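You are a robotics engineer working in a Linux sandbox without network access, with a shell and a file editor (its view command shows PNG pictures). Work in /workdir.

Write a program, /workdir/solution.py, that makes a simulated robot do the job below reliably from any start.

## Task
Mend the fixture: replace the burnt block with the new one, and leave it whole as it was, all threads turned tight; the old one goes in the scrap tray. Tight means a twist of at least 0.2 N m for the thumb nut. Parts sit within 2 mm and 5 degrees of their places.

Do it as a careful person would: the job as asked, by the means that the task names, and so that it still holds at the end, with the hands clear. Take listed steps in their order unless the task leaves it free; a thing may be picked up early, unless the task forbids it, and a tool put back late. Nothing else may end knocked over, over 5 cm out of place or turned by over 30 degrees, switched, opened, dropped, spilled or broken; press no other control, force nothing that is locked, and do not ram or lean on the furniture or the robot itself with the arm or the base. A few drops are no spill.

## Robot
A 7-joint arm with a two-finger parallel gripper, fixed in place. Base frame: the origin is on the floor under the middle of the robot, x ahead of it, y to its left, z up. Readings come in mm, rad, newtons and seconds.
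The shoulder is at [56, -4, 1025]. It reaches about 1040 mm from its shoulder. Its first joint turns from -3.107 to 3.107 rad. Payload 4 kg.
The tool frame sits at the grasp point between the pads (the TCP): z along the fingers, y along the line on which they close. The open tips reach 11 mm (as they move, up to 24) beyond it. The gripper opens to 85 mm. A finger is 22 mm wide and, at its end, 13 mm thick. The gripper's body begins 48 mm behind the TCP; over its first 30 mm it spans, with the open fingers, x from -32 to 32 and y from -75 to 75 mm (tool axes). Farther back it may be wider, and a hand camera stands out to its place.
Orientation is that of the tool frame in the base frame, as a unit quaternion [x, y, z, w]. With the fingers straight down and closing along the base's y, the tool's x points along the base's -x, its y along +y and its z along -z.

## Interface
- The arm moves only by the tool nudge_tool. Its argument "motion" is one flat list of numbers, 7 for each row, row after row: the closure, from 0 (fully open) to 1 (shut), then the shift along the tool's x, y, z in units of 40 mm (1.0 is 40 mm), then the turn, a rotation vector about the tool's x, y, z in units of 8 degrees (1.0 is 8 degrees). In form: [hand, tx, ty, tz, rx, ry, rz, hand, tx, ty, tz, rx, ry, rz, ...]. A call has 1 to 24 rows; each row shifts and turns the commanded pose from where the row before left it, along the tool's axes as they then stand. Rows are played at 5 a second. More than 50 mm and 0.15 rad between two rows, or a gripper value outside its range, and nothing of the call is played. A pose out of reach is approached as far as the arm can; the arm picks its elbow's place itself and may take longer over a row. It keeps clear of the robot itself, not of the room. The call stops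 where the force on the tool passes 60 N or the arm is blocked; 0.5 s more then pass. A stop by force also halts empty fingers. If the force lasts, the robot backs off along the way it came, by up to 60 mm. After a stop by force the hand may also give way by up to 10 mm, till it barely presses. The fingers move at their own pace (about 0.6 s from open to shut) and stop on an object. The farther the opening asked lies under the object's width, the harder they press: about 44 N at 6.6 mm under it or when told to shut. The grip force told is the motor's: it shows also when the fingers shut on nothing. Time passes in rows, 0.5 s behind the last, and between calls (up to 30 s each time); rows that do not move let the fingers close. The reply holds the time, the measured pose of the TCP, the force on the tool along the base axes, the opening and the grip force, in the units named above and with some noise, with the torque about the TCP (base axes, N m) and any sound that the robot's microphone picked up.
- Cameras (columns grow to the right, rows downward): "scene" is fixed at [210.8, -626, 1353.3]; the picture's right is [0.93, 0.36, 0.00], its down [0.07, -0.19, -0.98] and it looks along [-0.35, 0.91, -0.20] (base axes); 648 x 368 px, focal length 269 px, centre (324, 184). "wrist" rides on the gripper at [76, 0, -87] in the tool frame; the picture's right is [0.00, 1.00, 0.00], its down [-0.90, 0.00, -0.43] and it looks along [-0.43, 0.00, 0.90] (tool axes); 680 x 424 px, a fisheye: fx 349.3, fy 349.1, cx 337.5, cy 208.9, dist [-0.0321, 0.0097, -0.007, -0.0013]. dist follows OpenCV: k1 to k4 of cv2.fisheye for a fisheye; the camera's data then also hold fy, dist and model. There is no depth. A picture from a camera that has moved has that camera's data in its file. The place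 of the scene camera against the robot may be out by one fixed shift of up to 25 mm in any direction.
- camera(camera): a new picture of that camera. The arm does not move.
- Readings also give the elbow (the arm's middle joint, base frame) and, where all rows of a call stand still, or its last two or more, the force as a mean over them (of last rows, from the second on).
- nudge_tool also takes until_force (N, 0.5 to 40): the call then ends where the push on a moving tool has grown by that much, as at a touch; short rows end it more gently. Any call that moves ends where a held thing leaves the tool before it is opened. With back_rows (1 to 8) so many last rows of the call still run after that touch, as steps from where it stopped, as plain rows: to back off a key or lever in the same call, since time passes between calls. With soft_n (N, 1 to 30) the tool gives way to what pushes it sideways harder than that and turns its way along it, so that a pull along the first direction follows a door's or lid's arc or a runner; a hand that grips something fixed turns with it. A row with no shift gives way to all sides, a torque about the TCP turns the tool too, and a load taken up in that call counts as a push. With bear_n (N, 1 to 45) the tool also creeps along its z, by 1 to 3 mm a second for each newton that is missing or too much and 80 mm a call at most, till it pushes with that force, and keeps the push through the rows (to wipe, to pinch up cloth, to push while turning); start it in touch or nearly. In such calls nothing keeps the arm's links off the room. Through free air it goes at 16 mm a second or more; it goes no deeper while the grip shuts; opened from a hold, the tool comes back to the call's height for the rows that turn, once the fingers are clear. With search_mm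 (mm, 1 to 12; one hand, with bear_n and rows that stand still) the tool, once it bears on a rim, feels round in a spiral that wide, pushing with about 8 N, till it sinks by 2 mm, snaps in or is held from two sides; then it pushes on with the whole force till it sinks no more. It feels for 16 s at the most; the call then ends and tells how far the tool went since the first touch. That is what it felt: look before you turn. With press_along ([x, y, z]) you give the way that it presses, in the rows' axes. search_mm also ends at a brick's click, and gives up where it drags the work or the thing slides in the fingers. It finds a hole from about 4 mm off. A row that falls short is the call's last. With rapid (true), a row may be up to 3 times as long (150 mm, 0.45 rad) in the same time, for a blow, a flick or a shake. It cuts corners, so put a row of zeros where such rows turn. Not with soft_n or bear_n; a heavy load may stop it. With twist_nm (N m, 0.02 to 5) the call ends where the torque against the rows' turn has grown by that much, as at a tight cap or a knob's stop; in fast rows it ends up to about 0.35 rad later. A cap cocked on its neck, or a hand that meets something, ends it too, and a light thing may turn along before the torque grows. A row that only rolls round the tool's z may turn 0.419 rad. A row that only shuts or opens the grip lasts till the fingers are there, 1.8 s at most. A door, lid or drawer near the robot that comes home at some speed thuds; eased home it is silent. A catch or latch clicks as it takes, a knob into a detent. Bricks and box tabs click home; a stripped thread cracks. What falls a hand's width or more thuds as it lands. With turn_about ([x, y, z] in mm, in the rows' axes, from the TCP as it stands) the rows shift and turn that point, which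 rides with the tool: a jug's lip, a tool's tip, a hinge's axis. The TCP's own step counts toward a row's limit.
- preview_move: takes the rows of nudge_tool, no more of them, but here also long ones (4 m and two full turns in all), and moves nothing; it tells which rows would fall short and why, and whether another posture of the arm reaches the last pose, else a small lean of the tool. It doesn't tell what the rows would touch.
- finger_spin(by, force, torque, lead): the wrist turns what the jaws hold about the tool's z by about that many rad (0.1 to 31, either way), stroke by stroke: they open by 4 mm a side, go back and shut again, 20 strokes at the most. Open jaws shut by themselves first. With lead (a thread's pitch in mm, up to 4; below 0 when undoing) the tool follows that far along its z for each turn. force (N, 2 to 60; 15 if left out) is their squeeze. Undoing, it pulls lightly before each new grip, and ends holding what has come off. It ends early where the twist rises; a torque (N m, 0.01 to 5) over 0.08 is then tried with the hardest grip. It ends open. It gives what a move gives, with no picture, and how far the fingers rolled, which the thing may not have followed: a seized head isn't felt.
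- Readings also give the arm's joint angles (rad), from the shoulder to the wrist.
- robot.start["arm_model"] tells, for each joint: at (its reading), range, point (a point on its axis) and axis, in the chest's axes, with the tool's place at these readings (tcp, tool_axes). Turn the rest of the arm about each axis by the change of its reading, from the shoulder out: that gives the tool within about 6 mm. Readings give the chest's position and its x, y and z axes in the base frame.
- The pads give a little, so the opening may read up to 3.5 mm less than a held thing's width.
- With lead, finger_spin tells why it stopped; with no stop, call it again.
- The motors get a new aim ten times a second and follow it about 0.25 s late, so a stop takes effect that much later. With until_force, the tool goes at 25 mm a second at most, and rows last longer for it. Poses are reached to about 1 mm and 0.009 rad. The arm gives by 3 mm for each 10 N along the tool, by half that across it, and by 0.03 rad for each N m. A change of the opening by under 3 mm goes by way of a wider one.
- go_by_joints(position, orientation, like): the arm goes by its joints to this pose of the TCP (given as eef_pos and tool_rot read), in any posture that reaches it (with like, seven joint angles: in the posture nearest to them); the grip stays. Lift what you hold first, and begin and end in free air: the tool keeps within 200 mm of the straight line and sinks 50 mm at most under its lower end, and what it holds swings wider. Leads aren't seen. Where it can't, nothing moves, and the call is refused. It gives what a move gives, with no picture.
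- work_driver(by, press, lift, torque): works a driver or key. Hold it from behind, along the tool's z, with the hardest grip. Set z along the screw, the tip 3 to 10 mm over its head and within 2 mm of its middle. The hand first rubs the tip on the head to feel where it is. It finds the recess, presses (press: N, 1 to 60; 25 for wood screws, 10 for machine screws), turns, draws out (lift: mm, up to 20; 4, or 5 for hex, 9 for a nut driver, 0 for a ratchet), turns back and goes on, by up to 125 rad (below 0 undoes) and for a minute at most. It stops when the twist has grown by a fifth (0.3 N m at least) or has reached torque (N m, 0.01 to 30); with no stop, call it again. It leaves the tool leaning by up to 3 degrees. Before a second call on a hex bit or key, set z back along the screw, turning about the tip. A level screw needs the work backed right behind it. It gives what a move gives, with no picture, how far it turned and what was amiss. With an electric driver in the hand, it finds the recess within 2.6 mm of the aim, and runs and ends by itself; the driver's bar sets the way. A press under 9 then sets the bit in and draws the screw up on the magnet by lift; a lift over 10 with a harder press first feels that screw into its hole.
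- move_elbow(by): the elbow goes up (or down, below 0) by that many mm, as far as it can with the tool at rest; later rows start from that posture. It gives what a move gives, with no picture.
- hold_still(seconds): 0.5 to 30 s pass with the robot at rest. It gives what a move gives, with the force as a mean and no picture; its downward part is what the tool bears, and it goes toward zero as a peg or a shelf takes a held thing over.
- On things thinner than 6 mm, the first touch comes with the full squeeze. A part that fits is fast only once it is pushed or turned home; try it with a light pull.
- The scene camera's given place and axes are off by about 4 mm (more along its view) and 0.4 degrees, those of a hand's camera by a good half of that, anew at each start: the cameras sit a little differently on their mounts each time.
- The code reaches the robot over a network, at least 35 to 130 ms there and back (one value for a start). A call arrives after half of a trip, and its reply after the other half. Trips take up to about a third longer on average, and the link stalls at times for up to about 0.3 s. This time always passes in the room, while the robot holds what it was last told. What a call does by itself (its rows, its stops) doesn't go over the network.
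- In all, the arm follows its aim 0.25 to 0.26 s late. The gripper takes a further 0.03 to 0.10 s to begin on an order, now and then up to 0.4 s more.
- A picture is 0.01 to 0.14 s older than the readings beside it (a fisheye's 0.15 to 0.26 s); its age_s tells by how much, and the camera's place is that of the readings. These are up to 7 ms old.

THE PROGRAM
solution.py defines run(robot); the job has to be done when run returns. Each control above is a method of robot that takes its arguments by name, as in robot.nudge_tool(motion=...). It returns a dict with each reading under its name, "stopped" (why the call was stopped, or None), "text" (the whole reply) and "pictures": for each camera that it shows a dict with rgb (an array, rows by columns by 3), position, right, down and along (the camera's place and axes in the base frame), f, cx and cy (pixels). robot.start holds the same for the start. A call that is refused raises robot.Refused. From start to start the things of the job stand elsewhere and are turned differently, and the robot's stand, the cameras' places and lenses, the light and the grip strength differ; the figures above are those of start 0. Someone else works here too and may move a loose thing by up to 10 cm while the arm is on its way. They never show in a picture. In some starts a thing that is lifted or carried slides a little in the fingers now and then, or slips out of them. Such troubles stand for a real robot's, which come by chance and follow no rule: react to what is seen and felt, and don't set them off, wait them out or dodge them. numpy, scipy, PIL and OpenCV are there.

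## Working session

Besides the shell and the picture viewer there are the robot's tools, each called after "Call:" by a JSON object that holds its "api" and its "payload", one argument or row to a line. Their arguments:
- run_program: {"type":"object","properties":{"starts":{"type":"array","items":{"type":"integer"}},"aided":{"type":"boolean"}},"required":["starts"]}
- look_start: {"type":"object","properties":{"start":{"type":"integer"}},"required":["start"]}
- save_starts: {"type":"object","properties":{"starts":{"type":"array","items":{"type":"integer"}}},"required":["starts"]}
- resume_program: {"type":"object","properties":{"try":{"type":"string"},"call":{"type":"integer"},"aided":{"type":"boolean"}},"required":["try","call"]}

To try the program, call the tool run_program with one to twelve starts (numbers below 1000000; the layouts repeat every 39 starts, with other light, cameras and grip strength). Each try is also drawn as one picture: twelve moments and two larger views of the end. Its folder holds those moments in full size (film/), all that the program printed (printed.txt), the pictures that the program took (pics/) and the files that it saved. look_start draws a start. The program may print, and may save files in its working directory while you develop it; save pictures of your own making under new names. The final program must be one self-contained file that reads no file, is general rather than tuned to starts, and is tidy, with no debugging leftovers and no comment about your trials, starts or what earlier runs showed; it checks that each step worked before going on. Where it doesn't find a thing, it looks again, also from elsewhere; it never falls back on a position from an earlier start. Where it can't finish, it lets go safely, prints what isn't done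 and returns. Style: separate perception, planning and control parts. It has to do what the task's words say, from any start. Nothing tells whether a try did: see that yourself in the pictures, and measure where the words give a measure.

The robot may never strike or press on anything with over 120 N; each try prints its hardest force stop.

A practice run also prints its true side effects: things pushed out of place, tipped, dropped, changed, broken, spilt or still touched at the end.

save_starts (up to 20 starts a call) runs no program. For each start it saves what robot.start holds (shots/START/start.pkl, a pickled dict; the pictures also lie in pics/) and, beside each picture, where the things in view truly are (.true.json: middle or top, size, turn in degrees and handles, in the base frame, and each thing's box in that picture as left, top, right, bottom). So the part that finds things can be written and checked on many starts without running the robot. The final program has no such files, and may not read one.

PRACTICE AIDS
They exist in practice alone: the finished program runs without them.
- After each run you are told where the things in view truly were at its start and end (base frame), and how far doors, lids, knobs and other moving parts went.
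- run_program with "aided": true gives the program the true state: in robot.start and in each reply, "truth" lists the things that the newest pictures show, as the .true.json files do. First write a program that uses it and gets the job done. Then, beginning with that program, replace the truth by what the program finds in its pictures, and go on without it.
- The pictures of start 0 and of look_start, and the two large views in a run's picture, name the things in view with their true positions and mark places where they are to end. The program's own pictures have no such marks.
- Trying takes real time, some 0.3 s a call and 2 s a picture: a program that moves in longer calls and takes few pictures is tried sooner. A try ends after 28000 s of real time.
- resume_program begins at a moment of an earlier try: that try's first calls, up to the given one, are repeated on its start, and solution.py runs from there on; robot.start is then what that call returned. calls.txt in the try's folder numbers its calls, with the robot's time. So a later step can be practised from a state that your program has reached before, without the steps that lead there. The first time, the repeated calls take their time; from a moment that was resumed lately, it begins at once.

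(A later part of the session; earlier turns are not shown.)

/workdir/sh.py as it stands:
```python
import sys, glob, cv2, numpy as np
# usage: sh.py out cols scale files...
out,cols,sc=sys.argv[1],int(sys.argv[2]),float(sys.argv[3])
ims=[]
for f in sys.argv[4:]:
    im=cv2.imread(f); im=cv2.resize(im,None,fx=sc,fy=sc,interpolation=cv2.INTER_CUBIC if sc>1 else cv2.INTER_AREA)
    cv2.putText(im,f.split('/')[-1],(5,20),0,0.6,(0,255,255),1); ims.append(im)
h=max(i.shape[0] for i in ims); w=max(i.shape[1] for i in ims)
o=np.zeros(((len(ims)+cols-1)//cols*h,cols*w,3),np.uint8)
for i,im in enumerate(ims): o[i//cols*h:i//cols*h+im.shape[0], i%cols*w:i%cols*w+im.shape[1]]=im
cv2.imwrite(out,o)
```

Call:
{"api": "run_program", "payload": {
  "starts": [35],
  "aided": true
}}

```text
start 35: the program ran to its end; ended at 62 s after 85 calls; force stops 0; side effects: none; picture: runs/004_start35/film.png
truly, at the start (base frame, mm): new block middle [439.0, 417.0, 763.0], turned -139.0 degrees; clamp plate middle [278.0, 462.0, 795.0], turned -45.0 degrees; thumb nut middle [245.0, 494.0, 807.0], turned -45.0 degrees; thumb nut middle [310.0, 429.0, 807.0], turned -45.0 degrees; burnt block middle [278.0, 462.0, 798.0], turned -45.0 degrees; scrap tray top [559.0, 300.0, 754.0], turned -16.0 degrees; leaflet middle [70.0, 788.0, 883.0], turned -32.0 degrees
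truly, at the end (base frame, mm): new block middle [439.0, 417.0, 763.0], turned -139.0 degrees; clamp plate middle [278.0, 462.0, 795.0], turned -45.0 degrees; thumb nut middle [245.0, 494.0, 807.0], turned -45.0 degrees; thumb nut middle [310.0, 429.0, 807.0], turned -45.0 degrees; burnt block middle [278.0, 462.0, 798.0], turned -45.0 degrees; scrap tray top [559.0, 300.0, 754.0], turned -16.0 degrees; scrap tray middle [559.0, 300.0, 765.0], turned -16.0 degrees; leaflet middle [70.0, 788.0, 883.0], turned -32.0 degrees
559, 0.079, 0.916, 2.737]
hand 0.2 68.5 0.1 [-0.4, -0.2, 0.4]
hand 0.4 51.5 0.1 [-0.4, -0.1, 0.3]
hand 0.5 42.3 0.0 [-0.1, -0.4, -0.1]
hand 0.6 34.6 0.0 [-0.3, 0.7, 0.3]
hand 0.7 25.3 0.0 [-1.0, 0.0, 0.1]
hand 0.8 17.0 0.1 [-0.7, -0.6, -0.4]
hand 0.9 8.7 0.0 [-0.3, 0.6, 0.2]
hand 1.0 0.1 38.6 [-0.1, -1.0, -0.4]
hand 0.6 34.0 0.1 [-0.7, -1.3, -0.5]
hand 0 85.4 0.0 [-0.2, 0.2, 0.4]
would fall short: row 1 (row 1: joint 6, 7 at its end (1 is at the shoulder); short by 2.0 mm and 0.332 rad; another posture of the arm reaches the last pose)
{'stopped': None, 'text': 'every row is in reach', 'every row is in reach': '', 'truth': [{'name': 'new block', 'centre': [439.0, 417.0, 763.0], 'size': [52.0, 22.0, 26.0], 'yaw': -139.0, 'tilt': 0, 'foot_top_z': [750.0, 776.0]}, {'name': 'clamp plate', 'centre': [278.0, 462.0, 795.0], 'size': [120.0, 36.0, 8.0], 'yaw': -45.0, 'tilt': 0, 'foot_top_z': [791.0, 799.0]}, {'name': 'thumb nut', 'centre': [245.0, 494.0, 807.0], 'size': [27.0, 27.0, 17.0], 'yaw': -45.0, 'tilt': 0, 'foot_top_z': [799.0, 816.0]}, {'name': 'thumb nut', 'centre': [310.0, 429.0, 807.0], 'size': [27.0, 27.0, 17.0], 'yaw': -45.0, 'tilt': 0, 'foot_top_z': [799.0, 816.0]}, {'name': 'burnt block', 'centre': [278.0, 462.0, 798.0], 'size': [52.0, 22.0,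 26.0], 'yaw': -45.0, 'tilt': 0, 'foot_top_z': [785.0, 811.0]}, {'name': 'scrap tray', 'top': [559.0, 300.0, 754.0], 'size': [114.0, 144.0], 'yaw': -16.0}, {'name': 'scrap tray', 'centre': [559.0, 300.0, 765.0], 'size': [120.0, 150.0, 30.0], 'yaw': -16.0, 'tilt': 0, 'foot_top_z': [750.0, 780.0]}, {'name': 'leaflet', 'centre': [70.0, 788.0, 883.0], 'size': [420.0, 193.0, 265.0], 'yaw': -32.0, 'tilt': 0, 'foot_top_z': [750.0, 1015.0]}], 'pictures': {}}
go [278. 462. 855.] err [ 0.2 -0.1 -0.9] [-0.27 -0.24 -0.08] F [1.0, -1.1, -0.3] q [1.07, 0.675, -0.099, 1.55, 0.086, 0.922, 2.726] t 50.6
[6.283, -1.047]
go [278. 462. 855.] err [1.4 0.7 0.5] [-0.16  0.    0.16] F [-0.5, -0.8, 0.3] q [0.668, 0.836, -0.824, 1.525, 0.667, 1.079, 3.061] t 53.5
[6.283, -0.349]
go [278. 462. 855.] err [0.  0.  0.1] [ -0.02   0.26 -19.68] F [0.0, -1.2, -0.5] q [0.555, 1.534, -1.936, 1.525, 1.546, 1.936, 3.063] t 56.6
[6.109, 0.0]
go [278. 462. 855.] err [-0.1 -0.1  0. ] [ -0.12   0.12 -64.58] F [0.5, -0.1, 0.6] q [0.557, 1.534, -1.936, 1.525, 1.546, 1.936, 3.061] t 58.5
[6.109, 0.0]
go [278. 462. 855.] err [-0.5 -0.2  0.7] [  -0.23    0.2  -109.17] F [0.5, -0.9, 0.7] q [0.593, 1.607, -2.051, 1.529, 1.63, 2.046, 3.065] t 60.4
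[6.109, 0.0]
```

```bash
cd /workdir; d=$(ls -d runs/* | tail -1); cat $d/printed.txt | cut -c1-220
```

```text
go [ 278.  462. 1045.] err [0.4 0.  0.7] [0.11 0.04 0.03] F [0.0, 0.3, 0.6] q [1.051, 0.497, -0.131, 1.204, 0.061, 1.442, 2.754] t 2.4
go [278. 462. 855.] err [-0.8 -1.5 -0.8] [0.06 0.15 0.03] F [0.0, 0.0, -0.6] q [1.066, 0.672, -0.098, 1.555, 0.075, 0.918, 2.738] t 3.9
zero 4.7 [277.0, 460.7, 854.6] [-0.383, 0.924, 0.001, 0.0] [-0.6, 0.1, -1.2] [0.0, -0.01, 0.02] [1.066, 0.67, -0.098, 1.557, 0.073, 0.918, 2.738]
zero 5.4 [277.0, 460.7, 854.7] [-0.383, 0.924, 0.001, 0.0] [-0.4, 0.9, 0.5] [-0.01, -0.01, 0.0] [1.066, 0.67, -0.098, 1.557, 0.073, 0.918, 2.738]
zero 6.2 [277.0, 460.7, 854.6] [-0.383, 0.924, 0.001, 0.0] [0.2, 0.4, 0.5] [0.0, -0.01, 0.0] [1.066, 0.67, -0.098, 1.557, 0.073, 0.918, 2.738]
hold 7.7 [277.0, 460.7, 854.6] [-0.383, 0.924, 0.001, 0.0] [0.3, -0.4, 0.0] [0.02, -0.01, 0.02] [1.066, 0.67, -0.098, 1.557, 0.073, 0.918, 2.738]
z+.3 8.5 [277.0, 460.7, 854.6] [-0.383, 0.924, 0.001, 0.0] [0.3, -0.3, -0.5] [0.01, -0.03, -0.04] [1.066, 0.67, -0.098, 1.557, 0.073, 0.918, 2.738]
z+.3 9.2 [277.0, 460.7, 854.6] [-0.383, 0.924, 0.001, 0.0] [0.5, 0.2, 0.5] [-0.02, 0.01, -0.02] [1.066, 0.67, -0.098, 1.557, 0.073, 0.918, 2.738]
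z+.3 10.0 [278.1, 460.9, 853.7] [-0.383, 0.924, 0.001, 0.0] [-0.8, -0.1, 0.7] [0.01, -0.01, -0.03] [1.065, 0.674, -0.098, 1.555, 0.075, 0.916, 2.74]
z+.3 10.7 [278.0, 460.9, 853.8] [-0.383, 0.924, 0.001, 0.0] [0.2, -0.7, 0.0] [-0.02, 0.06, 0.01] [1.065, 0.674, -0.098, 1.555, 0.075, 0.916, 2.74]
z+.3 11.5 [278.0, 460.9, 853.8] [-0.383, 0.924, 0.001, 0.0] [0.4, 0.1, 0.1] [-0.02, 0.03, 0.0] [1.065, 0.674, -0.098, 1.555, 0.075, 0.916, 2.74]
z+.3 12.2 [277.9, 460.9, 852.7] [-0.383, 0.924, 0.001, -0.001] [0.1, -0.2, 0.4] [0.02, 0.01, 0.01] [1.065, 0.675, -0.098, 1.557, 0.075, 0.915, 2.74]
z-.3 13.0 [277.9, 460.9, 852.8] [-0.383, 0.924, 0.001, 0.0] [0.8, 0.2, -0.7] [-0.03, 0.0, -0.01] [1.065, 0.675, -0.098, 1.557, 0.075, 0.915, 2.74]
z-.3 13.7 [276.9, 460.6, 854.1] [-0.383, 0.924, 0.001, 0.0] [0.3, 0.6, 0.5] [-0.01, -0.02, 0.0] [1.066, 0.672, -0.099, 1.559, 0.075, 0.916, 2.738]
z-.3 14.5 [277.1, 460.6, 854.0] [-0.383, 0.924, 0.001, 0.0] [0.5, 0.4, 0.0] [-0.04, 0.0, 0.01] [1.066, 0.672, -0.099, 1.559, 0.075, 0.916, 2.738]
z-.3 15.2 [278.1, 460.7, 854.7] [-0.383, 0.924, 0.001, -0.001] [0.1, 0.3, 0.0] [0.0, 0.0, -0.01] [1.065, 0.672, -0.099, 1.555, 0.075, 0.92, 2.74]
z-.3 16.0 [278.0, 460.8, 854.7] [-0.383, 0.924, 0.001, 0.0] [1.1, -0.2, 0.4] [0.02, 0.04, 0.02] [1.065, 0.672, -0.099, 1.555, 0.075, 0.92, 2.74]
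z-.3 16.7 [278.0, 460.8, 854.6] [-0.383, 0.924, 0.001, 0.0] [1.0, 0.3, 0.3] [0.0, 0.03, 0.0] [1.065, 0.672, -0.099, 1.555, 0.075, 0.92, 2.74]
x+.3 17.4 [278.0, 460.8, 854.6] [-0.383, 0.924, 0.001, 0.0] [-0.3, -0.3, -0.3] [0.0, 0.0, 0.01] [1.065, 0.672, -0.099, 1.555, 0.075, 0.92, 2.74]
x+.3 18.2 [277.0, 460.6, 854.4] [-0.383, 0.924, 0.001, 0.0] [0.0, -0.2, 0.6] [0.0, 0.05, -0.03] [1.066, 0.67, -0.099, 1.557, 0.075, 0.918, 2.738]
x+.3 18.9 [277.1, 460.7, 854.6] [-0.383, 0.924, 0.001, 0.0] [0.3, 0.2, 0.8] [0.01, 0.01, 0.0] [1.065, 0.67, -0.099, 1.557, 0.075, 0.918, 2.738]
x+.3 19.7 [277.1, 460.6, 854.5] [-0.383, 0.924, 0.001, 0.0] [-0.2, 0.1, -0.3] [-0.01, -0.02, 0.01] [1.065, 0.67, -0.099, 1.557, 0.075, 0.918, 2.738]
x-.3 20.4 [277.1, 460.6, 854.5] [-0.383, 0.924, 0.001, 0.0] [0.1, 0.6, 0.8] [0.0, 0.0, -0.01] [1.065, 0.67, -0.099, 1.557, 0.075, 0.918, 2.738]
x-.3 21.2 [277.1, 460.6, 854.6] [-0.383, 0.924, 0.001, 0.0] [-0.1, 0.2, 1.1] [-0.03, 0.05, 0.03] [1.065, 0.67, -0.099, 1.557, 0.075, 0.918, 2.738]
x-.3 21.9 [277.1, 460.6, 854.6] [-0.383, 0.924, 0.001, 0.0] [-0.1, 0.2, 0.6] [0.03, 0.0, -0.02] [1.065, 0.67, -0.099, 1.557, 0.075, 0.918, 2.738]
x-.3 22.7 [278.3, 460.9, 854.7] [-0.383, 0.924, 0.001, 0.0] [-0.9, 1.2, -0.2] [0.01, -0.04, 0.03] [1.063, 0.672, -0.099, 1.553, 0.075, 0.92, 2.74]
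up20 23.4 [277.9, 461.5, 874.8] [-0.383, 0.924, 0.001, 0.0] [0.3, 0.7, 0.7] [0.03, -0.02, 0.0] [1.059, 0.646, -0.108, 1.531, 0.077, 0.97, 2.738]
zero 24.2 [278.1, 461.6, 874.8] [-0.383, 0.924, 0.001, 0.0] [1.2, -0.1, 0.0] [0.01, 0.0, -0.01] [1.059, 0.646, -0.108, 1.529, 0.077, 0.97, 2.738]
dn20 24.9 [277.7, 461.3, 854.8] [-0.383, 0.924, 0.001, -0.001] [0.6, -0.3, -0.2] [0.0, 0.01, 0.01] [1.058, 0.674, -0.11, 1.553, 0.084, 0.922, 2.731]
zero 25.7 [277.7, 461.1, 854.9] [-0.383, 0.924, 0.001, 0.0] [-0.3, -1.0, 1.0] [0.02, 0.02, 0.03] [1.058, 0.672, -0.11, 1.555, 0.084, 0.92, 2.731]
up20 26.4 [276.9, 461.3, 875.5] [-0.383, 0.924, 0.001, 0.0] [-0.2, 0.1, 0.2] [-0.01, 0.03, -0.04] [1.073, 0.642, -0.087, 1.532, 0.061, 0.97, 2.749]
zero 27.2 [277.3, 461.1, 875.4] [-0.383, 0.924, 0.001, 0.0] [0.2, 0.4, -1.0] [0.0, 0.0, -0.02] [1.072, 0.642, -0.089, 1.531, 0.061, 0.97, 2.749]
dn20 27.9 [278.2, 461.5, 854.9] [-0.383, 0.924, 0.001, -0.001] [1.2, -0.7, -0.1] [-0.01, -0.01, -0.03] [1.068, 0.674, -0.091, 1.55, 0.07, 0.923, 2.745]
zero 28.7 [278.0, 461.5, 855.2] [-0.383, 0.924, 0.001, 0.0] [0.9, 1.3, 0.4] [0.0, -0.01, 0.05] [1.07, 0.672, -0.091, 1.552, 0.068, 0.922, 2.745]
up20 29.4 [278.2, 461.4, 875.1] [-0.383, 0.924, 0.001, 0.0] [0.3, 0.0, 0.5] [0.0, 0.04, 0.04] [1.065, 0.644, -0.099, 1.529, 0.07, 0.97, 2.744]
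zero 30.2 [278.0, 461.6, 874.8] [-0.383, 0.924, 0.001, 0.0] [0.4, 0.8, 0.2] [-0.01, 0.03, 0.0] [1.065, 0.646, -0.099, 1.529, 0.07, 0.972, 2.744]
dn20 30.9 [278.5, 460.8, 855.0] [-0.383, 0.924, 0.001, -0.001] [-1.2, 0.1, -0.5] [0.01, 0.0, -0.01] [1.061, 0.672, -0.103, 1.552, 0.079, 0.922, 2.738]
zero 31.7 [278.4, 461.0, 855.4] [-0.383, 0.924, 0.001, 0.0] [0.4, 0.1, 0.6] [0.0, -0.01, 0.02] [1.061, 0.672, -0.103, 1.553, 0.077, 0.922, 2.738]
up20 32.4 [277.9, 461.3, 874.2] [-0.383, 0.924, 0.001, 0.0] [1.0, 0.3, 0.7] [-0.02, 0.0, -0.01] [1.058, 0.646, -0.11, 1.531, 0.079, 0.969, 2.737]
zero 33.2 [278.1, 461.4, 875.1] [-0.383, 0.924, 0.001, 0.0] [-0.1, 0.5, -0.7] [0.01, 0.03, 0.0] [1.058, 0.644, -0.11, 1.529, 0.079, 0.972, 2.737]
dn20 33.9 [278.0, 461.3, 854.7] [-0.383, 0.924, 0.001, -0.001] [-0.4, -0.4, -0.4] [0.01, -0.01, -0.02] [1.056, 0.674, -0.113, 1.552, 0.086, 0.922, 2.73]
zero 34.7 [277.9, 461.3, 854.7] [-0.383, 0.924, 0.001, 0.0] [0.1, -0.2, 0.0] [0.0, -0.03, 0.04] [1.056, 0.674, -0.113, 1.553, 0.086, 0.92, 2.73]
y20 35.4 [264.6, 475.3, 855.0] [-0.382, 0.924, 0.0, 0.0] [-0.3, -0.5, 0.3] [-0.01, 0.03, 0.0] [1.112, 0.684, -0.08, 1.525, 0.063, 0.935, 2.714]
y-20 36.2 [278.1, 461.5, 855.8] [-0.383, 0.924, 0.002, -0.001] [0.9, 0.0, 1.1] [0.02, 0.01, 0.01] [1.07, 0.67, -0.089, 1.552, 0.066, 0.922, 2.747]
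y20 36.9 [263.8, 475.5, 854.6] [-0.383, 0.924, 0.0, 0.0] [0.2, 1.1, -0.5] [-0.01, 0.05, -0.01] [1.108, 0.686, -0.089, 1.525, 0.07, 0.935, 2.707]
y-20 37.6 [277.2, 461.0, 855.6] [-0.383, 0.924, 0.001, -0.001] [0.7, 1.1, -0.8] [-0.03, -0.04, 0.0] [1.066, 0.67, -0.098, 1.553, 0.072, 0.922, 2.742]
y20 38.4 [264.0, 475.2, 855.3] [-0.383, 0.924, 0.0, 0.0] [0.3, -0.2, 0.1] [0.0, 0.05, -0.01] [1.103, 0.684, -0.098, 1.525, 0.077, 0.935, 2.702]
y-20 39.1 [276.7, 460.2, 854.9] [-0.383, 0.924, 0.001, -0.002] [0.3, 0.4, 0.6] [0.04, -0.03, 0.05] [1.059, 0.67, -0.106, 1.559, 0.079, 0.916, 2.737]
hand 0.2 68.5 0.1 [-0.4, -0.2, 0.4]
hand 0.4 51.5 0.1 [-0.4, -0.1, 0.3]
hand 0.5 42.3 0.0 [-0.1, -0.4, -0.1]
hand 0.6 34.6 0.0 [-0.3, 0.7, 0.3]
hand 0.7 25.3 0.0 [-1.0, 0.0, 0.1]
hand 0.8 17.0 0.1 [-0.7, -0.6, -0.4]
hand 0.9 8.7 0.0 [-0.3, 0.6, 0.2]
hand 1.0 0.1 38.6 [-0.1, -1.0, -0.4]
hand 0.6 34.0 0.1 [-0.7, -1.3, -0.5]
hand 0 85.4 0.0 [-0.2, 0.2, 0.4]
would fall short: row 1 (row 1: joint 6, 7 at its end (1 is at the shoulder); short by 2.0 mm and 0.332 rad; another posture of the arm reaches the last pose)
{'stopped': None, 'text': 'every row is in reach', 'every row is in reach': '', 'truth': [{'name': 'new block', 'centre': [439.0, 417.0, 763.0], 'size': [52.0, 22.0, 26.0], 'yaw': -139.0, 'tilt': 0, 'foot_top_z': [750.0,
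go [278. 462. 855.] err [ 0.2 -0.1 -0.9] [-0.27 -0.24 -0.08] F [1.0, -1.1, -0.3] q [1.07, 0.675, -0.099, 1.55, 0.086, 0.922, 2.726] t 50.6
[6.283, -1.047]
go [278. 462. 855.] err [1.4 0.7 0.5] [-0.16  0.    0.16] F [-0.5, -0.8, 0.3] q [0.668, 0.836, -0.824, 1.525, 0.667, 1.079, 3.061] t 53.5
[6.283, -0.349]
go [278. 462. 855.] err [0.  0.  0.1] [ -0.02   0.26 -19.68] F [0.0, -1.2, -0.5] q [0.555, 1.534, -1.936, 1.525, 1.546, 1.936, 3.063] t 56.6
[6.109, 0.0]
go [278. 462. 855.] err [-0.1 -0.1  0. ] [ -0.12   0.12 -64.58] F [0.5, -0.1, 0.6] q [0.557, 1.534, -1.936, 1.525, 1.546, 1.936, 3.061] t 58.5
[6.109, 0.0]
go [278. 462. 855.] err [-0.5 -0.2  0.7] [  -0.23    0.2  -109.17] F [0.5, -0.9, 0.7] q [0.593, 1.607, -2.051, 1.529, 1.63, 2.046, 3.065] t 60.4
[6.109, 0.0]
```

```bash
cd /workdir; cat > dev/base.py <<'E'
import numpy as np, cv2, pickle
from scipy.spatial.transform import Rotation as Rot
U=np.array([1,-1,0])/2**.5; V=np.array([1,1,0])/2**.5; Z=np.array([0,0,1.])
def down(yaw):
    a=np.radians(yaw); y=np.array([np.cos(a),np.sin(a),0]); z=np.array([0,0,-1.]); return np.column_stack([np.cross(y,z),y,z])
def exact(c):
    u=round((c@U+130)/50)*50-130; v=round((c@V-523)/50)*50+523
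    return u*U+v*V
class Arm:
    def __init__(s,robot,grip=0.):
        s.r=robot; s.last=robot.start; s.grip=grip; s.n=0; s.sync()
    def sync(s): s.cp,s.cR=s.p,s.R
    @property
    def p(s): return np.array(s.last['eef_pos'],float)
    @property
    def R(s): return Rot.from_quat(s.last['tool_rot']).as_matrix()
    def rows(s,p1,R1,step=45.,turn=0.13,n=None):
        p0,R0=s.cp,s.cR
        rv=Rot.from_matrix(R0.T@R1).as_rotvec(); d=p1-p0
        if n is None: n=max(1,int(np.ceil(np.linalg.norm(d)/step)),int(np.ceil(np.linalg.norm(rv)/turn)))
        out=[];R=R0
        for i in range(n):
            out.append([s.grip,*(R.T@d/n/40),*(rv/n/np.radians(8))]); R=R@Rot.from_rotvec(rv/n).as_matrix()
        s.cp,s.cR=p1,R1
        return out
    def play(s,rows,**k):
        for i in range(0,len(rows),24):
            s.last=s.r.nudge_tool(motion=[float(x) for r in rows[i:i+24] for x in r],**k)
            if s.last['stopped']: print('STOP',s.last['stopped']); s.sync(); break
        return s.last
    def rep(s,tag):
        l=s.last; R=s.R
        extra={k:v for k,v in l.items() if k not in ('stopped','text','t','eef_pos','tool_rot','wrist_force','moment','finger_gap','grip_force','joint angles','elbow',"joints allow a turn about the tool's z of",'chest position','chest axes','truth','pictures','arm_model')}
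        print(f"{tag} t={l['t']} uvz=({s.p@U:.1f},{s.p@V:.1f},{s.p[2]:.1f}) yaw={np.degrees(np.arctan2(R[1,1],R[0,1])):.1f} tilt={np.degrees(R[:2,2]).round(1)} F={l['wrist_force']} M={l['moment']} gap={l['finger_gap']} gf={l['grip_force']} q7={l['joint angles'][6]}",extra or '')
    def go(s,p,R=None,step=45.,turn=0.13,tag='go',**k):
        R=s.cR if R is None else R; p=np.array(p,float)
        s.play(s.rows(p,R,step,turn),**k); s.rep(tag)
        return s.last
    def fine(s,p,R=None,tol=0.35,tries=12):
        R=s.cR if R is None else R; p=np.array(p,float)
        s.play(s.rows(p,R)+[[s.grip,0,0,0,0,0,0]])
        rng=np.random.default_rng(0)
        for i in range(tries):
            e=p-s.p; er=Rot.from_matrix(R@s.R.T).as_rotvec()
            if np.hypot(*e[:2])<tol and abs(e[2])<1.0 and np.linalg.norm(er)<0.007: break
            R1=Rot.from_rotvec(er*0.7).as_matrix()@s.cR if np.linalg.norm(er)>0.005 else s.cR
            s.play(s.rows(s.cp+0.6*e,R1)+[[s.grip,0,0,0,0,0,0]])
        s.cp,s.cR=p,R
        s.rep(f'fine[{i}] e={np.hypot(*(p-s.p)[:2]):.2f}')
    def hand(s,gap,n=1):
        s.grip=float(np.clip(1-gap/85.3,0,1)); s.play([[s.grip,0,0,0,0,0,0]]*n); s.rep(f'hand {gap}'); return s.last
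    def spin(s,**k):
        s.last=s.r.finger_spin(**k); s.sync(); s.rep(f'spin {k}'); print('   stopped:',s.last['stopped']); return s.last
    def still(s,t=0.5):
        s.last=s.r.hold_still(seconds=t); return s.last
    def look(s,name=None,cam='wrist'):
        r=s.r.camera(camera=cam); pic=r['pictures'][cam]
        s.n+=1
        r=dict(r); r['last']={k:v for k,v in s.last.items() if k!='pictures'}
        pickle.dump(r,open(f'v{s.n:02d}_{name}.pkl','wb'))
        s.truth=r.get('truth')
        if s.truth: print('   truth',[(t['name'],round(np.array(t['centre'])@U,1),round(np.array(t['centre'])@V,1),t['centre'][2],t['yaw'],t['tilt']) for t in s.truth if 'centre' in t and t['name'] not in('leaflet','scrap tray')])
        return pic
def truth(rep,name):
    return [t for t in rep['truth'] if t['name']==name and 'centre' in t]
E
cat > dev/p3.py <<'E'
def run(robot):
    a=Arm(robot)
    c=exact(np.array(truth(robot.start,'clamp plate')[0]['centre']))
    a.go(c+Z*1080,down(0)); a.go(c+Z*1050,down(-45)); a.still(); a.look('far')
    R=down(-45)
    # finger length
    for gap in (0,27,36):
        a.go(c+V*40+Z*850,R); a.hand(gap); a.go(c+V*40+Z*815,R)
        a.go(c+V*40+Z*800,R,step=1,until_force=3); a.still(); a.rep('touch')
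    a.go(c+V*40+Z*870,R)
    a.hand(85)
    n=c+U*46
    a.fine(n+Z*860,R); a.look('nut')
    a.hand(42)
    a.fine(n+Z*826,R); a.look('nutlow')
    a.hand(20); a.look('held')
    a.spin(by=-6.28,force=30,torque=1.0,lead=-1.0); print(a.last['text']); a.look('spun')
    for i in range(3):
        a.spin(by=-20,force=20,lead=-1.0); print(a.last['text'][-400:]); a.look('spun')
        if a.last['grip_force']>3: break
    a.grip=1-20/85
    a.go(a.p+Z*30,step=5); a.look('off')
E
cat dev/base.py dev/p3.py > solution.py
```

```text
(no output)
```

Call:
{"api": "run_program", "payload": {
  "starts": [35],
  "aided": true
}}

```text
start 35: the program ran to its end; ended at 252 s after 55 calls; force stops 0; side effects: fx nut2 is still touched; picture: runs/005_start35/film.png
truly, at the start (base frame, mm): new block middle [439.0, 417.0, 763.0], turned -139.0 degrees; clamp plate middle [278.0, 462.0, 795.0], turned -45.0 degrees; thumb nut middle [245.0, 494.0, 807.0], turned -45.0 degrees; thumb nut middle [310.0, 429.0, 807.0], turned -45.0 degrees; burnt block middle [278.0, 462.0, 798.0], turned -45.0 degrees; scrap tray top [559.0, 300.0, 754.0], turned -16.0 degrees; leaflet middle [70.0, 788.0, 883.0], turned -32.0 degrees
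truly, at the end (base frame, mm): new block middle [439.0, 417.0, 763.0], turned -139.0 degrees; clamp plate middle [278.0, 462.0, 795.0], turned -45.0 degrees; thumb nut middle [245.0, 494.0, 807.0], turned -45.0 degrees; thumb nut middle [311.0, 429.0, 849.0], turned -5.0 degrees; burnt block middle [278.0, 462.0, 798.0], turned -45.0 degrees; scrap tray top [559.0, 300.0, 754.0], turned -16.0 degrees; scrap tray middle [559.0, 300.0, 765.0], turned -16.0 degrees; leaflet middle [70.0, 788.0, 883.0], turned -32.0 degrees
45.0, 0), ('thumb nut', np.float64(-84.1), np.float64(522.6), 810.0, -6.0, 0)]
spin {'by': -20, 'force': 20, 'lead': -1.0} t=215.2 uvz=(-84.2,523.9,832.1) yaw=174.4 tilt=[-1.   0.4] F=[-1.0, -0.4, -0.4] M=[0.02, -0.01, 0.01] gap=39.8 gf=0.0 q7=2.875 {'mean force': [-0.17, -0.03, 0.05], 'fingers rolled': -12.566, 'strokes': 5}
   stopped: None
1]
tool_rot: [-0.672, 0.741, 0.008, -0.004]
wrist_force: [-1.0, -0.4, -0.4]
mean force: [-0.17, -0.03, 0.05]
moment: [0.02, -0.01, 0.01]
finger_gap: 39.8
grip_force: 0.0
joint angles: [0.463, 0.965, -1.058, 1.599, 0.892, 1.127, 2.875]
elbow: [367.9, 141.2, 1267.6]
chest position: [-0.1, -0.1, 1024.8]
chest axes: [[1.0, 0.0, 0.0], [0.0, 1.0, 0.0], [0.0, 0.0, 1.0]]
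fingers rolled: -12.566
strokes: 5
   truth [('new block', np.float64(15.6), np.float64(605.3), 763.0, -139.0, 0), ('clamp plate', np.float64(-130.1), np.float64(523.3), 795.0, -45.0, 0), ('thumb nut', np.float64(-84.1), np.float64(522.6), 812.0, -5.0, 0)]
spin {'by': -20, 'force': 20, 'lead': -1.0} t=249.8 uvz=(-83.0,523.0,838.8) yaw=174.4 tilt=[-0.6  0.4] F=[0.1, 0.3, -0.1] M=[-0.01, 0.01, 0.03] gap=26.8 gf=47.4 q7=2.873 {'fingers rolled': -6.283, 'strokes': 3}
   stopped: it has come off its thread and is still held
72, 0.741, 0.006, -0.002]
wrist_force: [0.1, 0.3, -0.1]
moment: [-0.01, 0.01, 0.03]
finger_gap: 26.8
grip_force: 47.4
joint angles: [0.459, 0.956, -1.068, 1.597, 0.89, 1.143, 2.873]
elbow: [368.3, 143.9, 1272.4]
chest position: [-0.1, -0.1, 1024.8]
chest axes: [[1.0, 0.0, 0.0], [0.0, 1.0, 0.0], [0.0, 0.0, 1.0]]
fingers rolled: -6.283
strokes: 3
stopped: it has come off its thread and is still held
   truth [('new block', np.float64(15.6), np.float64(605.3), 763.0, -139.0, 0), ('clamp plate', np.float64(-130.1), np.float64(523.3), 795.0, -45.0, 0), ('thumb nut', np.float64(-176.1), np.float64(522.6), 807.0, -45.0, 0), ('thumb nut', np.float64(-83.4), np.float64(523.3), 819.0, -5.0, 1), ('burnt block', np.float64(-130.1), np.float64(523.3), 798.0, -45.0, 0)]
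go t=251.6 uvz=(-83.4,523.0,869.0) yaw=174.4 tilt=[-0.7  0.3] F=[-0.5, 0.4, 0.0] M=[-0.05, -0.02, 0.03] gap=26.8 gf=47.9 q7=2.902 
   truth [('new block', np.float64(15.6), np.float64(605.3), 763.0, -139.0, 0), ('clamp plate', np.float64(-130.1), np.float64(523.3), 795.0, -45.0, 0), ('thumb nut', np.float64(-176.1), np.float64(522.6), 807.0, -45.0, 0), ('thumb nut', np.float64(-83.4), np.float64(523.3), 849.0, -5.0, 1), ('burnt block', np.float64(-130.1), np.float64(523.3), 798.0, -45.0, 0)]
```

```bash
cd /workdir; d=$(ls -d runs/* | tail -1); cat $d/printed.txt | cut -c1-420 | head -40
```

```text
go t=3.2 uvz=(-129.7,523.3,1080.2) yaw=-0.0 tilt=[-0.3 -0.2] F=[0.0, 0.1, 0.1] M=[0.0, 0.04, 0.0] gap=85.3 gf=0.1 q7=0.562 
go t=5.1 uvz=(-130.7,522.0,1050.2) yaw=-45.0 tilt=[-0.2 -0.2] F=[0.2, -1.0, 0.1] M=[-0.02, -0.02, -0.03] gap=85.3 gf=0.1 q7=-0.155 
   truth [('new block', np.float64(15.6), np.float64(605.3), 763.0, -139.0, 0), ('clamp plate', np.float64(-130.1), np.float64(523.3), 795.0, -45.0, 0), ('thumb nut', np.float64(-176.1), np.float64(522.6), 807.0, -45.0, 0), ('thumb nut', np.float64(-84.1), np.float64(522.6), 807.0, -45.0, 0), ('burnt block', np.float64(-130.1), np.float64(523.3), 798.0, -45.0, 0)]
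go t=7.8 uvz=(-131.2,562.9,849.8) yaw=-44.7 tilt=[-0.2 -0.2] F=[0.4, 0.4, 0.0] M=[-0.02, -0.01, -0.01] gap=85.3 gf=0.0 q7=-0.042 
hand 0 t=9.2 uvz=(-130.6,563.4,850.3) yaw=-44.8 tilt=[-0.1 -0.1] F=[0.4, -0.4, 0.3] M=[-0.03, -0.04, 0.01] gap=0.1 gf=36.3 q7=-0.042 {'mean force': [-0.08, -0.14, 0.04]}
go t=9.9 uvz=(-130.0,563.4,815.3) yaw=-44.8 tilt=[ 0.  -0.1] F=[0.3, 0.3, -1.0] M=[0.0, 0.07, 0.01] gap=0.1 gf=36.1 q7=-0.028 
STOP stopped in row 8: the force on the tool changed by as much as was asked; the commanded pose now lies on the row's line, as far along as the tool got
go t=12.2 uvz=(-129.6,563.1,808.9) yaw=-44.8 tilt=[ 0.  -0.1] F=[1.2, 0.0, 0.4] M=[0.02, 0.0, 0.0] gap=0.1 gf=35.8 q7=-0.024 {'stopped in row 8': "the force on the tool changed by as much as was asked; the commanded pose now lies on the row's line, as far along as the tool got"}
touch t=13.2 uvz=(-129.7,563.3,808.9) yaw=-44.8 tilt=[ 0.  -0.1] F=[-0.3, 0.0, 0.4] M=[0.02, 0.01, 0.01] gap=0.1 gf=36.0 q7=-0.024 {'mean force': [-0.04, -0.13, 0.28]}
go t=14.2 uvz=(-129.5,563.8,850.7) yaw=-45.3 tilt=[ 0.1 -0.1] F=[-0.8, -0.3, -0.4] M=[0.05, 0.0, -0.01] gap=0.1 gf=36.7 q7=-0.058 
hand 27 t=15.3 uvz=(-129.9,564.1,850.2) yaw=-45.3 tilt=[0.1 0. ] F=[-0.1, -0.6, 0.0] M=[0.02, 0.02, 0.02] gap=26.8 gf=0.1 q7=-0.058 {'mean force': [0.1, 0.11, 0.15]}
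go t=16.2 uvz=(-129.6,563.4,814.1) yaw=-45.4 tilt=[ 0.1 -0.1] F=[0.1, -0.5, -0.6] M=[0.0, 0.01, 0.0] gap=26.8 gf=0.0 q7=-0.044 
STOP stopped in row 10: the force on the tool changed by as much as was asked; the commanded pose now lies on the row's line, as far along as the tool got
go t=18.7 uvz=(-130.7,562.7,808.9) yaw=-45.3 tilt=[0.1 0. ] F=[1.1, -0.3, 1.0] M=[0.02, 0.05, 0.02] gap=26.8 gf=0.2 q7=-0.044 {'stopped in row 10': "the force on the tool changed by as much as was asked; the commanded pose now lies on the row's line, as far along as the tool got"}
touch t=19.8 uvz=(-130.7,562.8,808.9) yaw=-45.3 tilt=[0.1 0. ] F=[0.0, 0.9, 0.2] M=[-0.01, 0.0, 0.0] gap=26.8 gf=0.0 q7=-0.044 {'mean force': [-0.23, -0.14, 0.09]}
go t=20.5 uvz=(-129.8,562.5,849.9) yaw=-44.7 tilt=[0.1 0.1] F=[0.2, -0.1, 1.1] M=[-0.03, -0.04, 0.01] gap=26.8 gf=0.2 q7=-0.056 
hand 36 t=21.4 uvz=(-129.3,562.2,849.6) yaw=-44.8 tilt=[-0.   0.1] F=[0.1, -0.1, -0.2] M=[-0.02, 0.01, -0.01] gap=36.0 gf=0.1 q7=-0.056 {'mean force': [0.08, -0.09, -0.1]}
go t=22.2 uvz=(-129.9,562.8,815.7) yaw=-44.8 tilt=[-0.   0.1] F=[0.3, 1.0, -0.8] M=[0.06, 0.04, 0.0] gap=36.0 gf=0.0 q7=-0.044 
STOP stopped in row 10: the force on the tool changed by as much as was asked; the commanded pose now lies on the row's line, as far along as the tool got
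go t=24.8 uvz=(-129.5,562.7,807.9) yaw=-44.8 tilt=[0. 0.] F=[0.3, -0.1, 0.1] M=[-0.05, 0.04, -0.01] gap=36.0 gf=0.2 q7=-0.042 {'stopped in row 10': "the force on the tool changed by as much as was asked; the commanded pose now lies on the row's line, as far along as the tool got"}
touch t=25.8 uvz=(-129.6,562.9,808.0) yaw=-44.8 tilt=[-0.   0.1] F=[-0.3, 0.0, 0.8] M=[0.0, 0.03, 0.03] gap=36.0 gf=0.1 q7=-0.04 {'mean force': [0.05, -0.1, 0.36]}
go t=26.8 uvz=(-130.0,562.6,871.2) yaw=-44.8 tilt=[0.1 0.1] F=[-0.6, 0.0, -0.1] M=[0.06, 0.0, 0.0] gap=36.0 gf=0.0 q7=-0.079 
hand 85 t=27.9 uvz=(-129.8,563.1,870.5) yaw=-44.8 tilt=[0.1 0.1] F=[0.1, 0.3, 1.0] M=[0.0, 0.01, 0.01] gap=85.3 gf=0.0 q7=-0.077 {'mean force': [0.19, -0.09, -0.03]}
fine[5] e=0.34 t=33.8 uvz=(-83.9,522.7,859.7) yaw=-44.8 tilt=[0.1 0.1] F=[-0.6, -0.5, -0.2] M=[0.0, -0.02, 0.02] gap=85.3 gf=0.0 q7=0.002 
   truth [('new block', np.float64(15.6), np.float64(605.3), 763.0, -139.0, 0), ('clamp plate', np.float64(-130.1), np.float64(523.3), 795.0, -45.0, 0), ('thumb nut', np.float64(-176.1), np.float64(522.6), 807.0, -45.0, 0), ('thumb nut', np.float64(-84.1), np.float64(522.6), 807.0, -45.0, 0), ('burnt block', np.float64(-130.1), np.float64(523.3), 798.0, -45.0, 0)]
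hand 42 t=35.0 uvz=(-83.9,522.7,859.9) yaw=-44.8 tilt=[0.1 0.1] F=[-0.2, 0.4, 0.1] M=[-0.03, 0.0, -0.01] gap=41.7 gf=0.0 q7=0.002 {'mean force': [0.18, -0.11, 0.11]}
fine[11] e=0.42 t=47.4 uvz=(-83.6,523.0,825.5) yaw=-44.8 tilt=[0.1 0.1] F=[0.4, 0.5, 0.5] M=[0.03, -0.02, 0.05] gap=41.7 gf=0.1 q7=0.04 
   truth [('new block', np.float64(15.6), np.float64(605.3), 763.0, -139.0, 0), ('clamp plate', np.float64(-130.1), np.float64(523.3), 795.0, -45.0, 0), ('thumb nut', np.float64(-176.1), np.float64(522.6), 807.0, -45.0, 0), ('thumb nut', np.float64(-84.1), np.float64(522.6), 807.0, -45.0, 0), ('burnt block', np.float64(-130.1), np.float64(523.3), 798.0, -45.0, 0)]
hand 20 t=49.6 uvz=(-84.0,521.8,825.4) yaw=-44.8 tilt=[0.1 0.1] F=[-0.2, 0.4, -0.4] M=[0.01, 0.03, 0.01] gap=26.7 gf=46.9 q7=0.04 {'mean force': [0.29, 0.05, -0.18]}
   truth [('new block', np.float64(15.6), np.float64(605.3), 763.0, -139.0, 0), ('clamp plate', np.float64(-130.1), np.float64(523.3), 795.0, -45.0, 0), ('thumb nut', np.float64(-176.1), np.float64(522.6), 807.0, -45.0, 0), ('thumb nut', np.float64(-84.1), np.float64(522.6), 807.0, -45.0, 0), ('burnt block', np.float64(-130.1), np.float64(523.3), 798.0, -45.0, 0)]
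spin {'by': -6.28, 'force': 30, 'torque': 1.0, 'lead': -1.0} t=79.0 uvz=(-83.9,523.2,826.4) yaw=134.4 tilt=[ 0.2 -0.3] F=[-0.3, 0.4, 0.1] M=[0.01, -0.01, 0.03] gap=40.5 gf=0.0 q7=2.375 {'mean force': [-0.01, -0.07, -0.07], 'fingers rolled': -6.283, 'strokes': 3}
   stopped: None
t: 79.0
eef_pos: [310.6, 429.3, 826.4]
tool_rot: [-0.378, 0.926, -0.003, 0.001]
wrist_force: [-0.3, 0.4, 0.1]
mean force: [-0.01, -0.07, -0.07]
moment: [0.01, -0.01, 0.03]
finger_gap: 40.5
grip_force: 0.0
```

```bash
cd /workdir; d=$(ls -d runs/* | tail -1); grep -E "^spin|stopped:" $d/printed.txt | cut -c1-300; ls $d/pics | grep png | tr '\n' ' '; python3 sh.py pics/a.png 2 1.3 $(ls $d/pics/*wrist.png | sed -n '2p;3p;4p;5p;6p;10p')
```

```text
spin {'by': -6.28, 'force': 30, 'torque': 1.0, 'lead': -1.0} t=79.0 uvz=(-83.9,523.2,826.4) yaw=134.4 tilt=[ 0.2 -0.3] F=[-0.3, 0.4, 0.1] M=[0.01, -0.01, 0.03] gap=40.5 gf=0.0 q7=2.375 {'mean force': [-0.01, -0.07, -0.07], 'fingers rolled': -6.283, 'strokes': 3}
   stopped: None
spin {'by': -20, 'force': 20, 'lead': -1.0} t=148.0 uvz=(-84.0,523.0,829.4) yaw=174.5 tilt=[0.  0.5] F=[0.7, 0.4, 0.1] M=[0.01, 0.01, 0.0] gap=39.8 gf=0.1 q7=2.878 {'mean force': [-0.18, -0.13, -0.17], 'fingers rolled': -13.265, 'strokes': 5}
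   stopped: None
spin {'by': -20, 'force': 20, 'lead': -1.0} t=215.2 uvz=(-84.2,523.9,832.1) yaw=174.4 tilt=[-1.   0.4] F=[-1.0, -0.4, -0.4] M=[0.02, -0.01, 0.01] gap=39.8 gf=0.0 q7=2.875 {'mean force': [-0.17, -0.03, 0.05], 'fingers rolled': -12.566, 'strokes': 5}
   stopped: None
spin {'by': -20, 'force': 20, 'lead': -1.0} t=249.8 uvz=(-83.0,523.0,838.8) yaw=174.4 tilt=[-0.6  0.4] F=[0.1, 0.3, -0.1] M=[-0.01, 0.01, 0.03] gap=26.8 gf=47.4 q7=2.873 {'fingers rolled': -6.283, 'strokes': 3}
   stopped: it has come off its thread and is still held
stopped: it has come off its thread and is still held
000_scene.png 000_wrist.png 005_wrist.png 033_wrist.png 051_wrist.png 053_wrist.png 056_wrist.png 059_wrist.png 062_wrist.png 065_wrist.png 067_wrist.png 
```

View /workdir/pics/a.png

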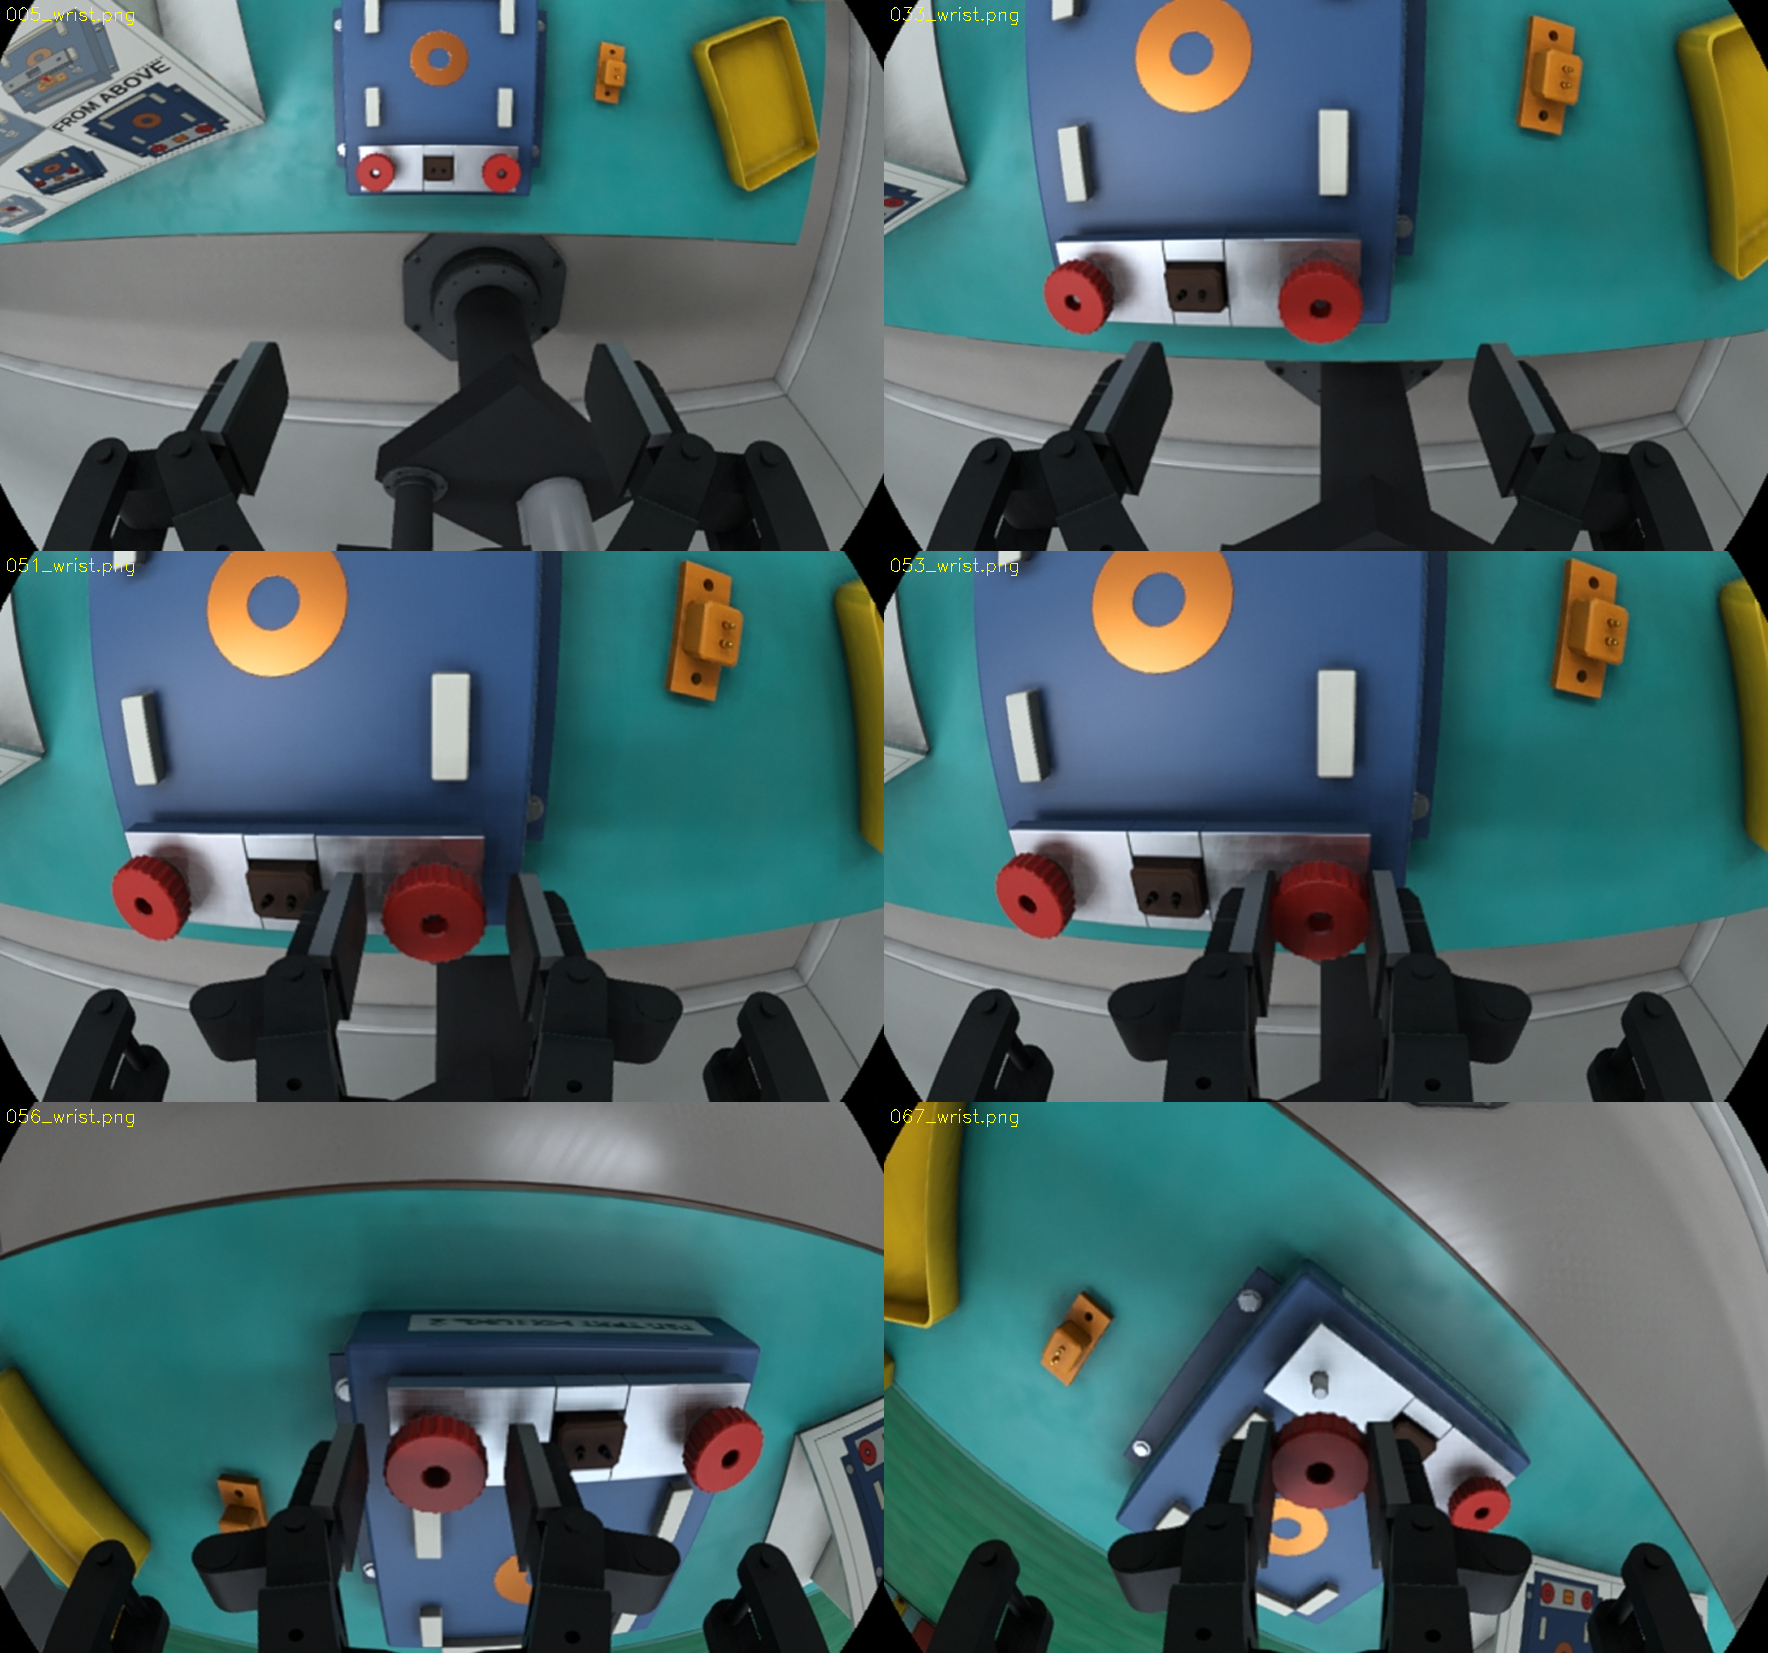

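```bash
cd /workdir; d=$(ls -d runs/* | tail -1); tail -8 $d/calls.txt; ls -l --time-style=full-iso -d runs/*; cat > dev/p4.py <<'E'
def run(robot):
    a=Arm(robot,grip=1-20/85.3)
    c=-130*U+523*V
    R=down(135)
    a.go(c+U*46+Z*860,R); a.look('stud')
    park=c+U*22+V*95
    a.go(park+Z*860,R); a.go(park+Z*818,R); a.go(park+Z*805,R,step=1,until_force=3); a.still(); a.rep('touch')
    a.hand(40); a.go(park+Z*860,R); a.look('parked')
    n=c-U*46
    a.go(n+Z*860,down(135));
    a.go(n+Z*860,down(-135),turn=0.14)
    a.fine(n+Z*826,down(-135))
    z=826
    for i in range(12):
        a.hand(20)
        rows=[[a.grip,0,0,-0.4/6.283/40,0,0,-0.4/np.radians(8)]]*12
        a.play(rows); a.rep('turned'); z+=4.8/6.283
        a.cp=n+Z*z; a.cR=down(-135+np.degrees(4.8))
        a.still(); a.rep('still')
        a.play([[a.grip,0,0,-2/40,0,0,0]]+[[a.grip,0,0,0,0,0,0]]*3); a.rep('pull')
        if a.last['mean force'][2]>-2:
            print('off'); a.cp=a.cp+Z*2; break
        a.play([[a.grip,0,0,2/40,0,0,0]])
        a.hand(36)
        a.play([[a.grip,0,0,0,0,0,0.4/np.radians(8)]]*12); a.cR=down(-135); a.rep('back')
    a.look('off')
    a.go(n+Z*860,R)
    park=c-U*22+V*95
    a.go(park+Z*860,R); a.go(park+Z*818,R); a.go(park+Z*805,R,step=1,until_force=3); a.still(); a.rep('touch')
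    a.hand(40); a.go(park+Z*860,R); a.hand(85); a.go(c+Z*860,R); a.still(); a.look('nonuts')
E
cat dev/base.py dev/p4.py > solution.py
```

```text
48 148.0 s finger_spin
49 148.1 s camera
50 215.2 s finger_spin
51 215.3 s camera
52 249.8 s finger_spin
53 249.9 s camera
54 251.6 s nudge_tool
55 251.7 s camera
drwxr-xr-x 4 agent agent 4096 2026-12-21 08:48:36.143195460 +0000 runs/003_start35
drwxr-xr-x 4 agent agent 4096 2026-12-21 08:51:31.259201495 +0000 runs/004_start35
drwxr-xr-x 4 agent agent 4096 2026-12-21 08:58:54.727216779 +0000 runs/005_start35
```

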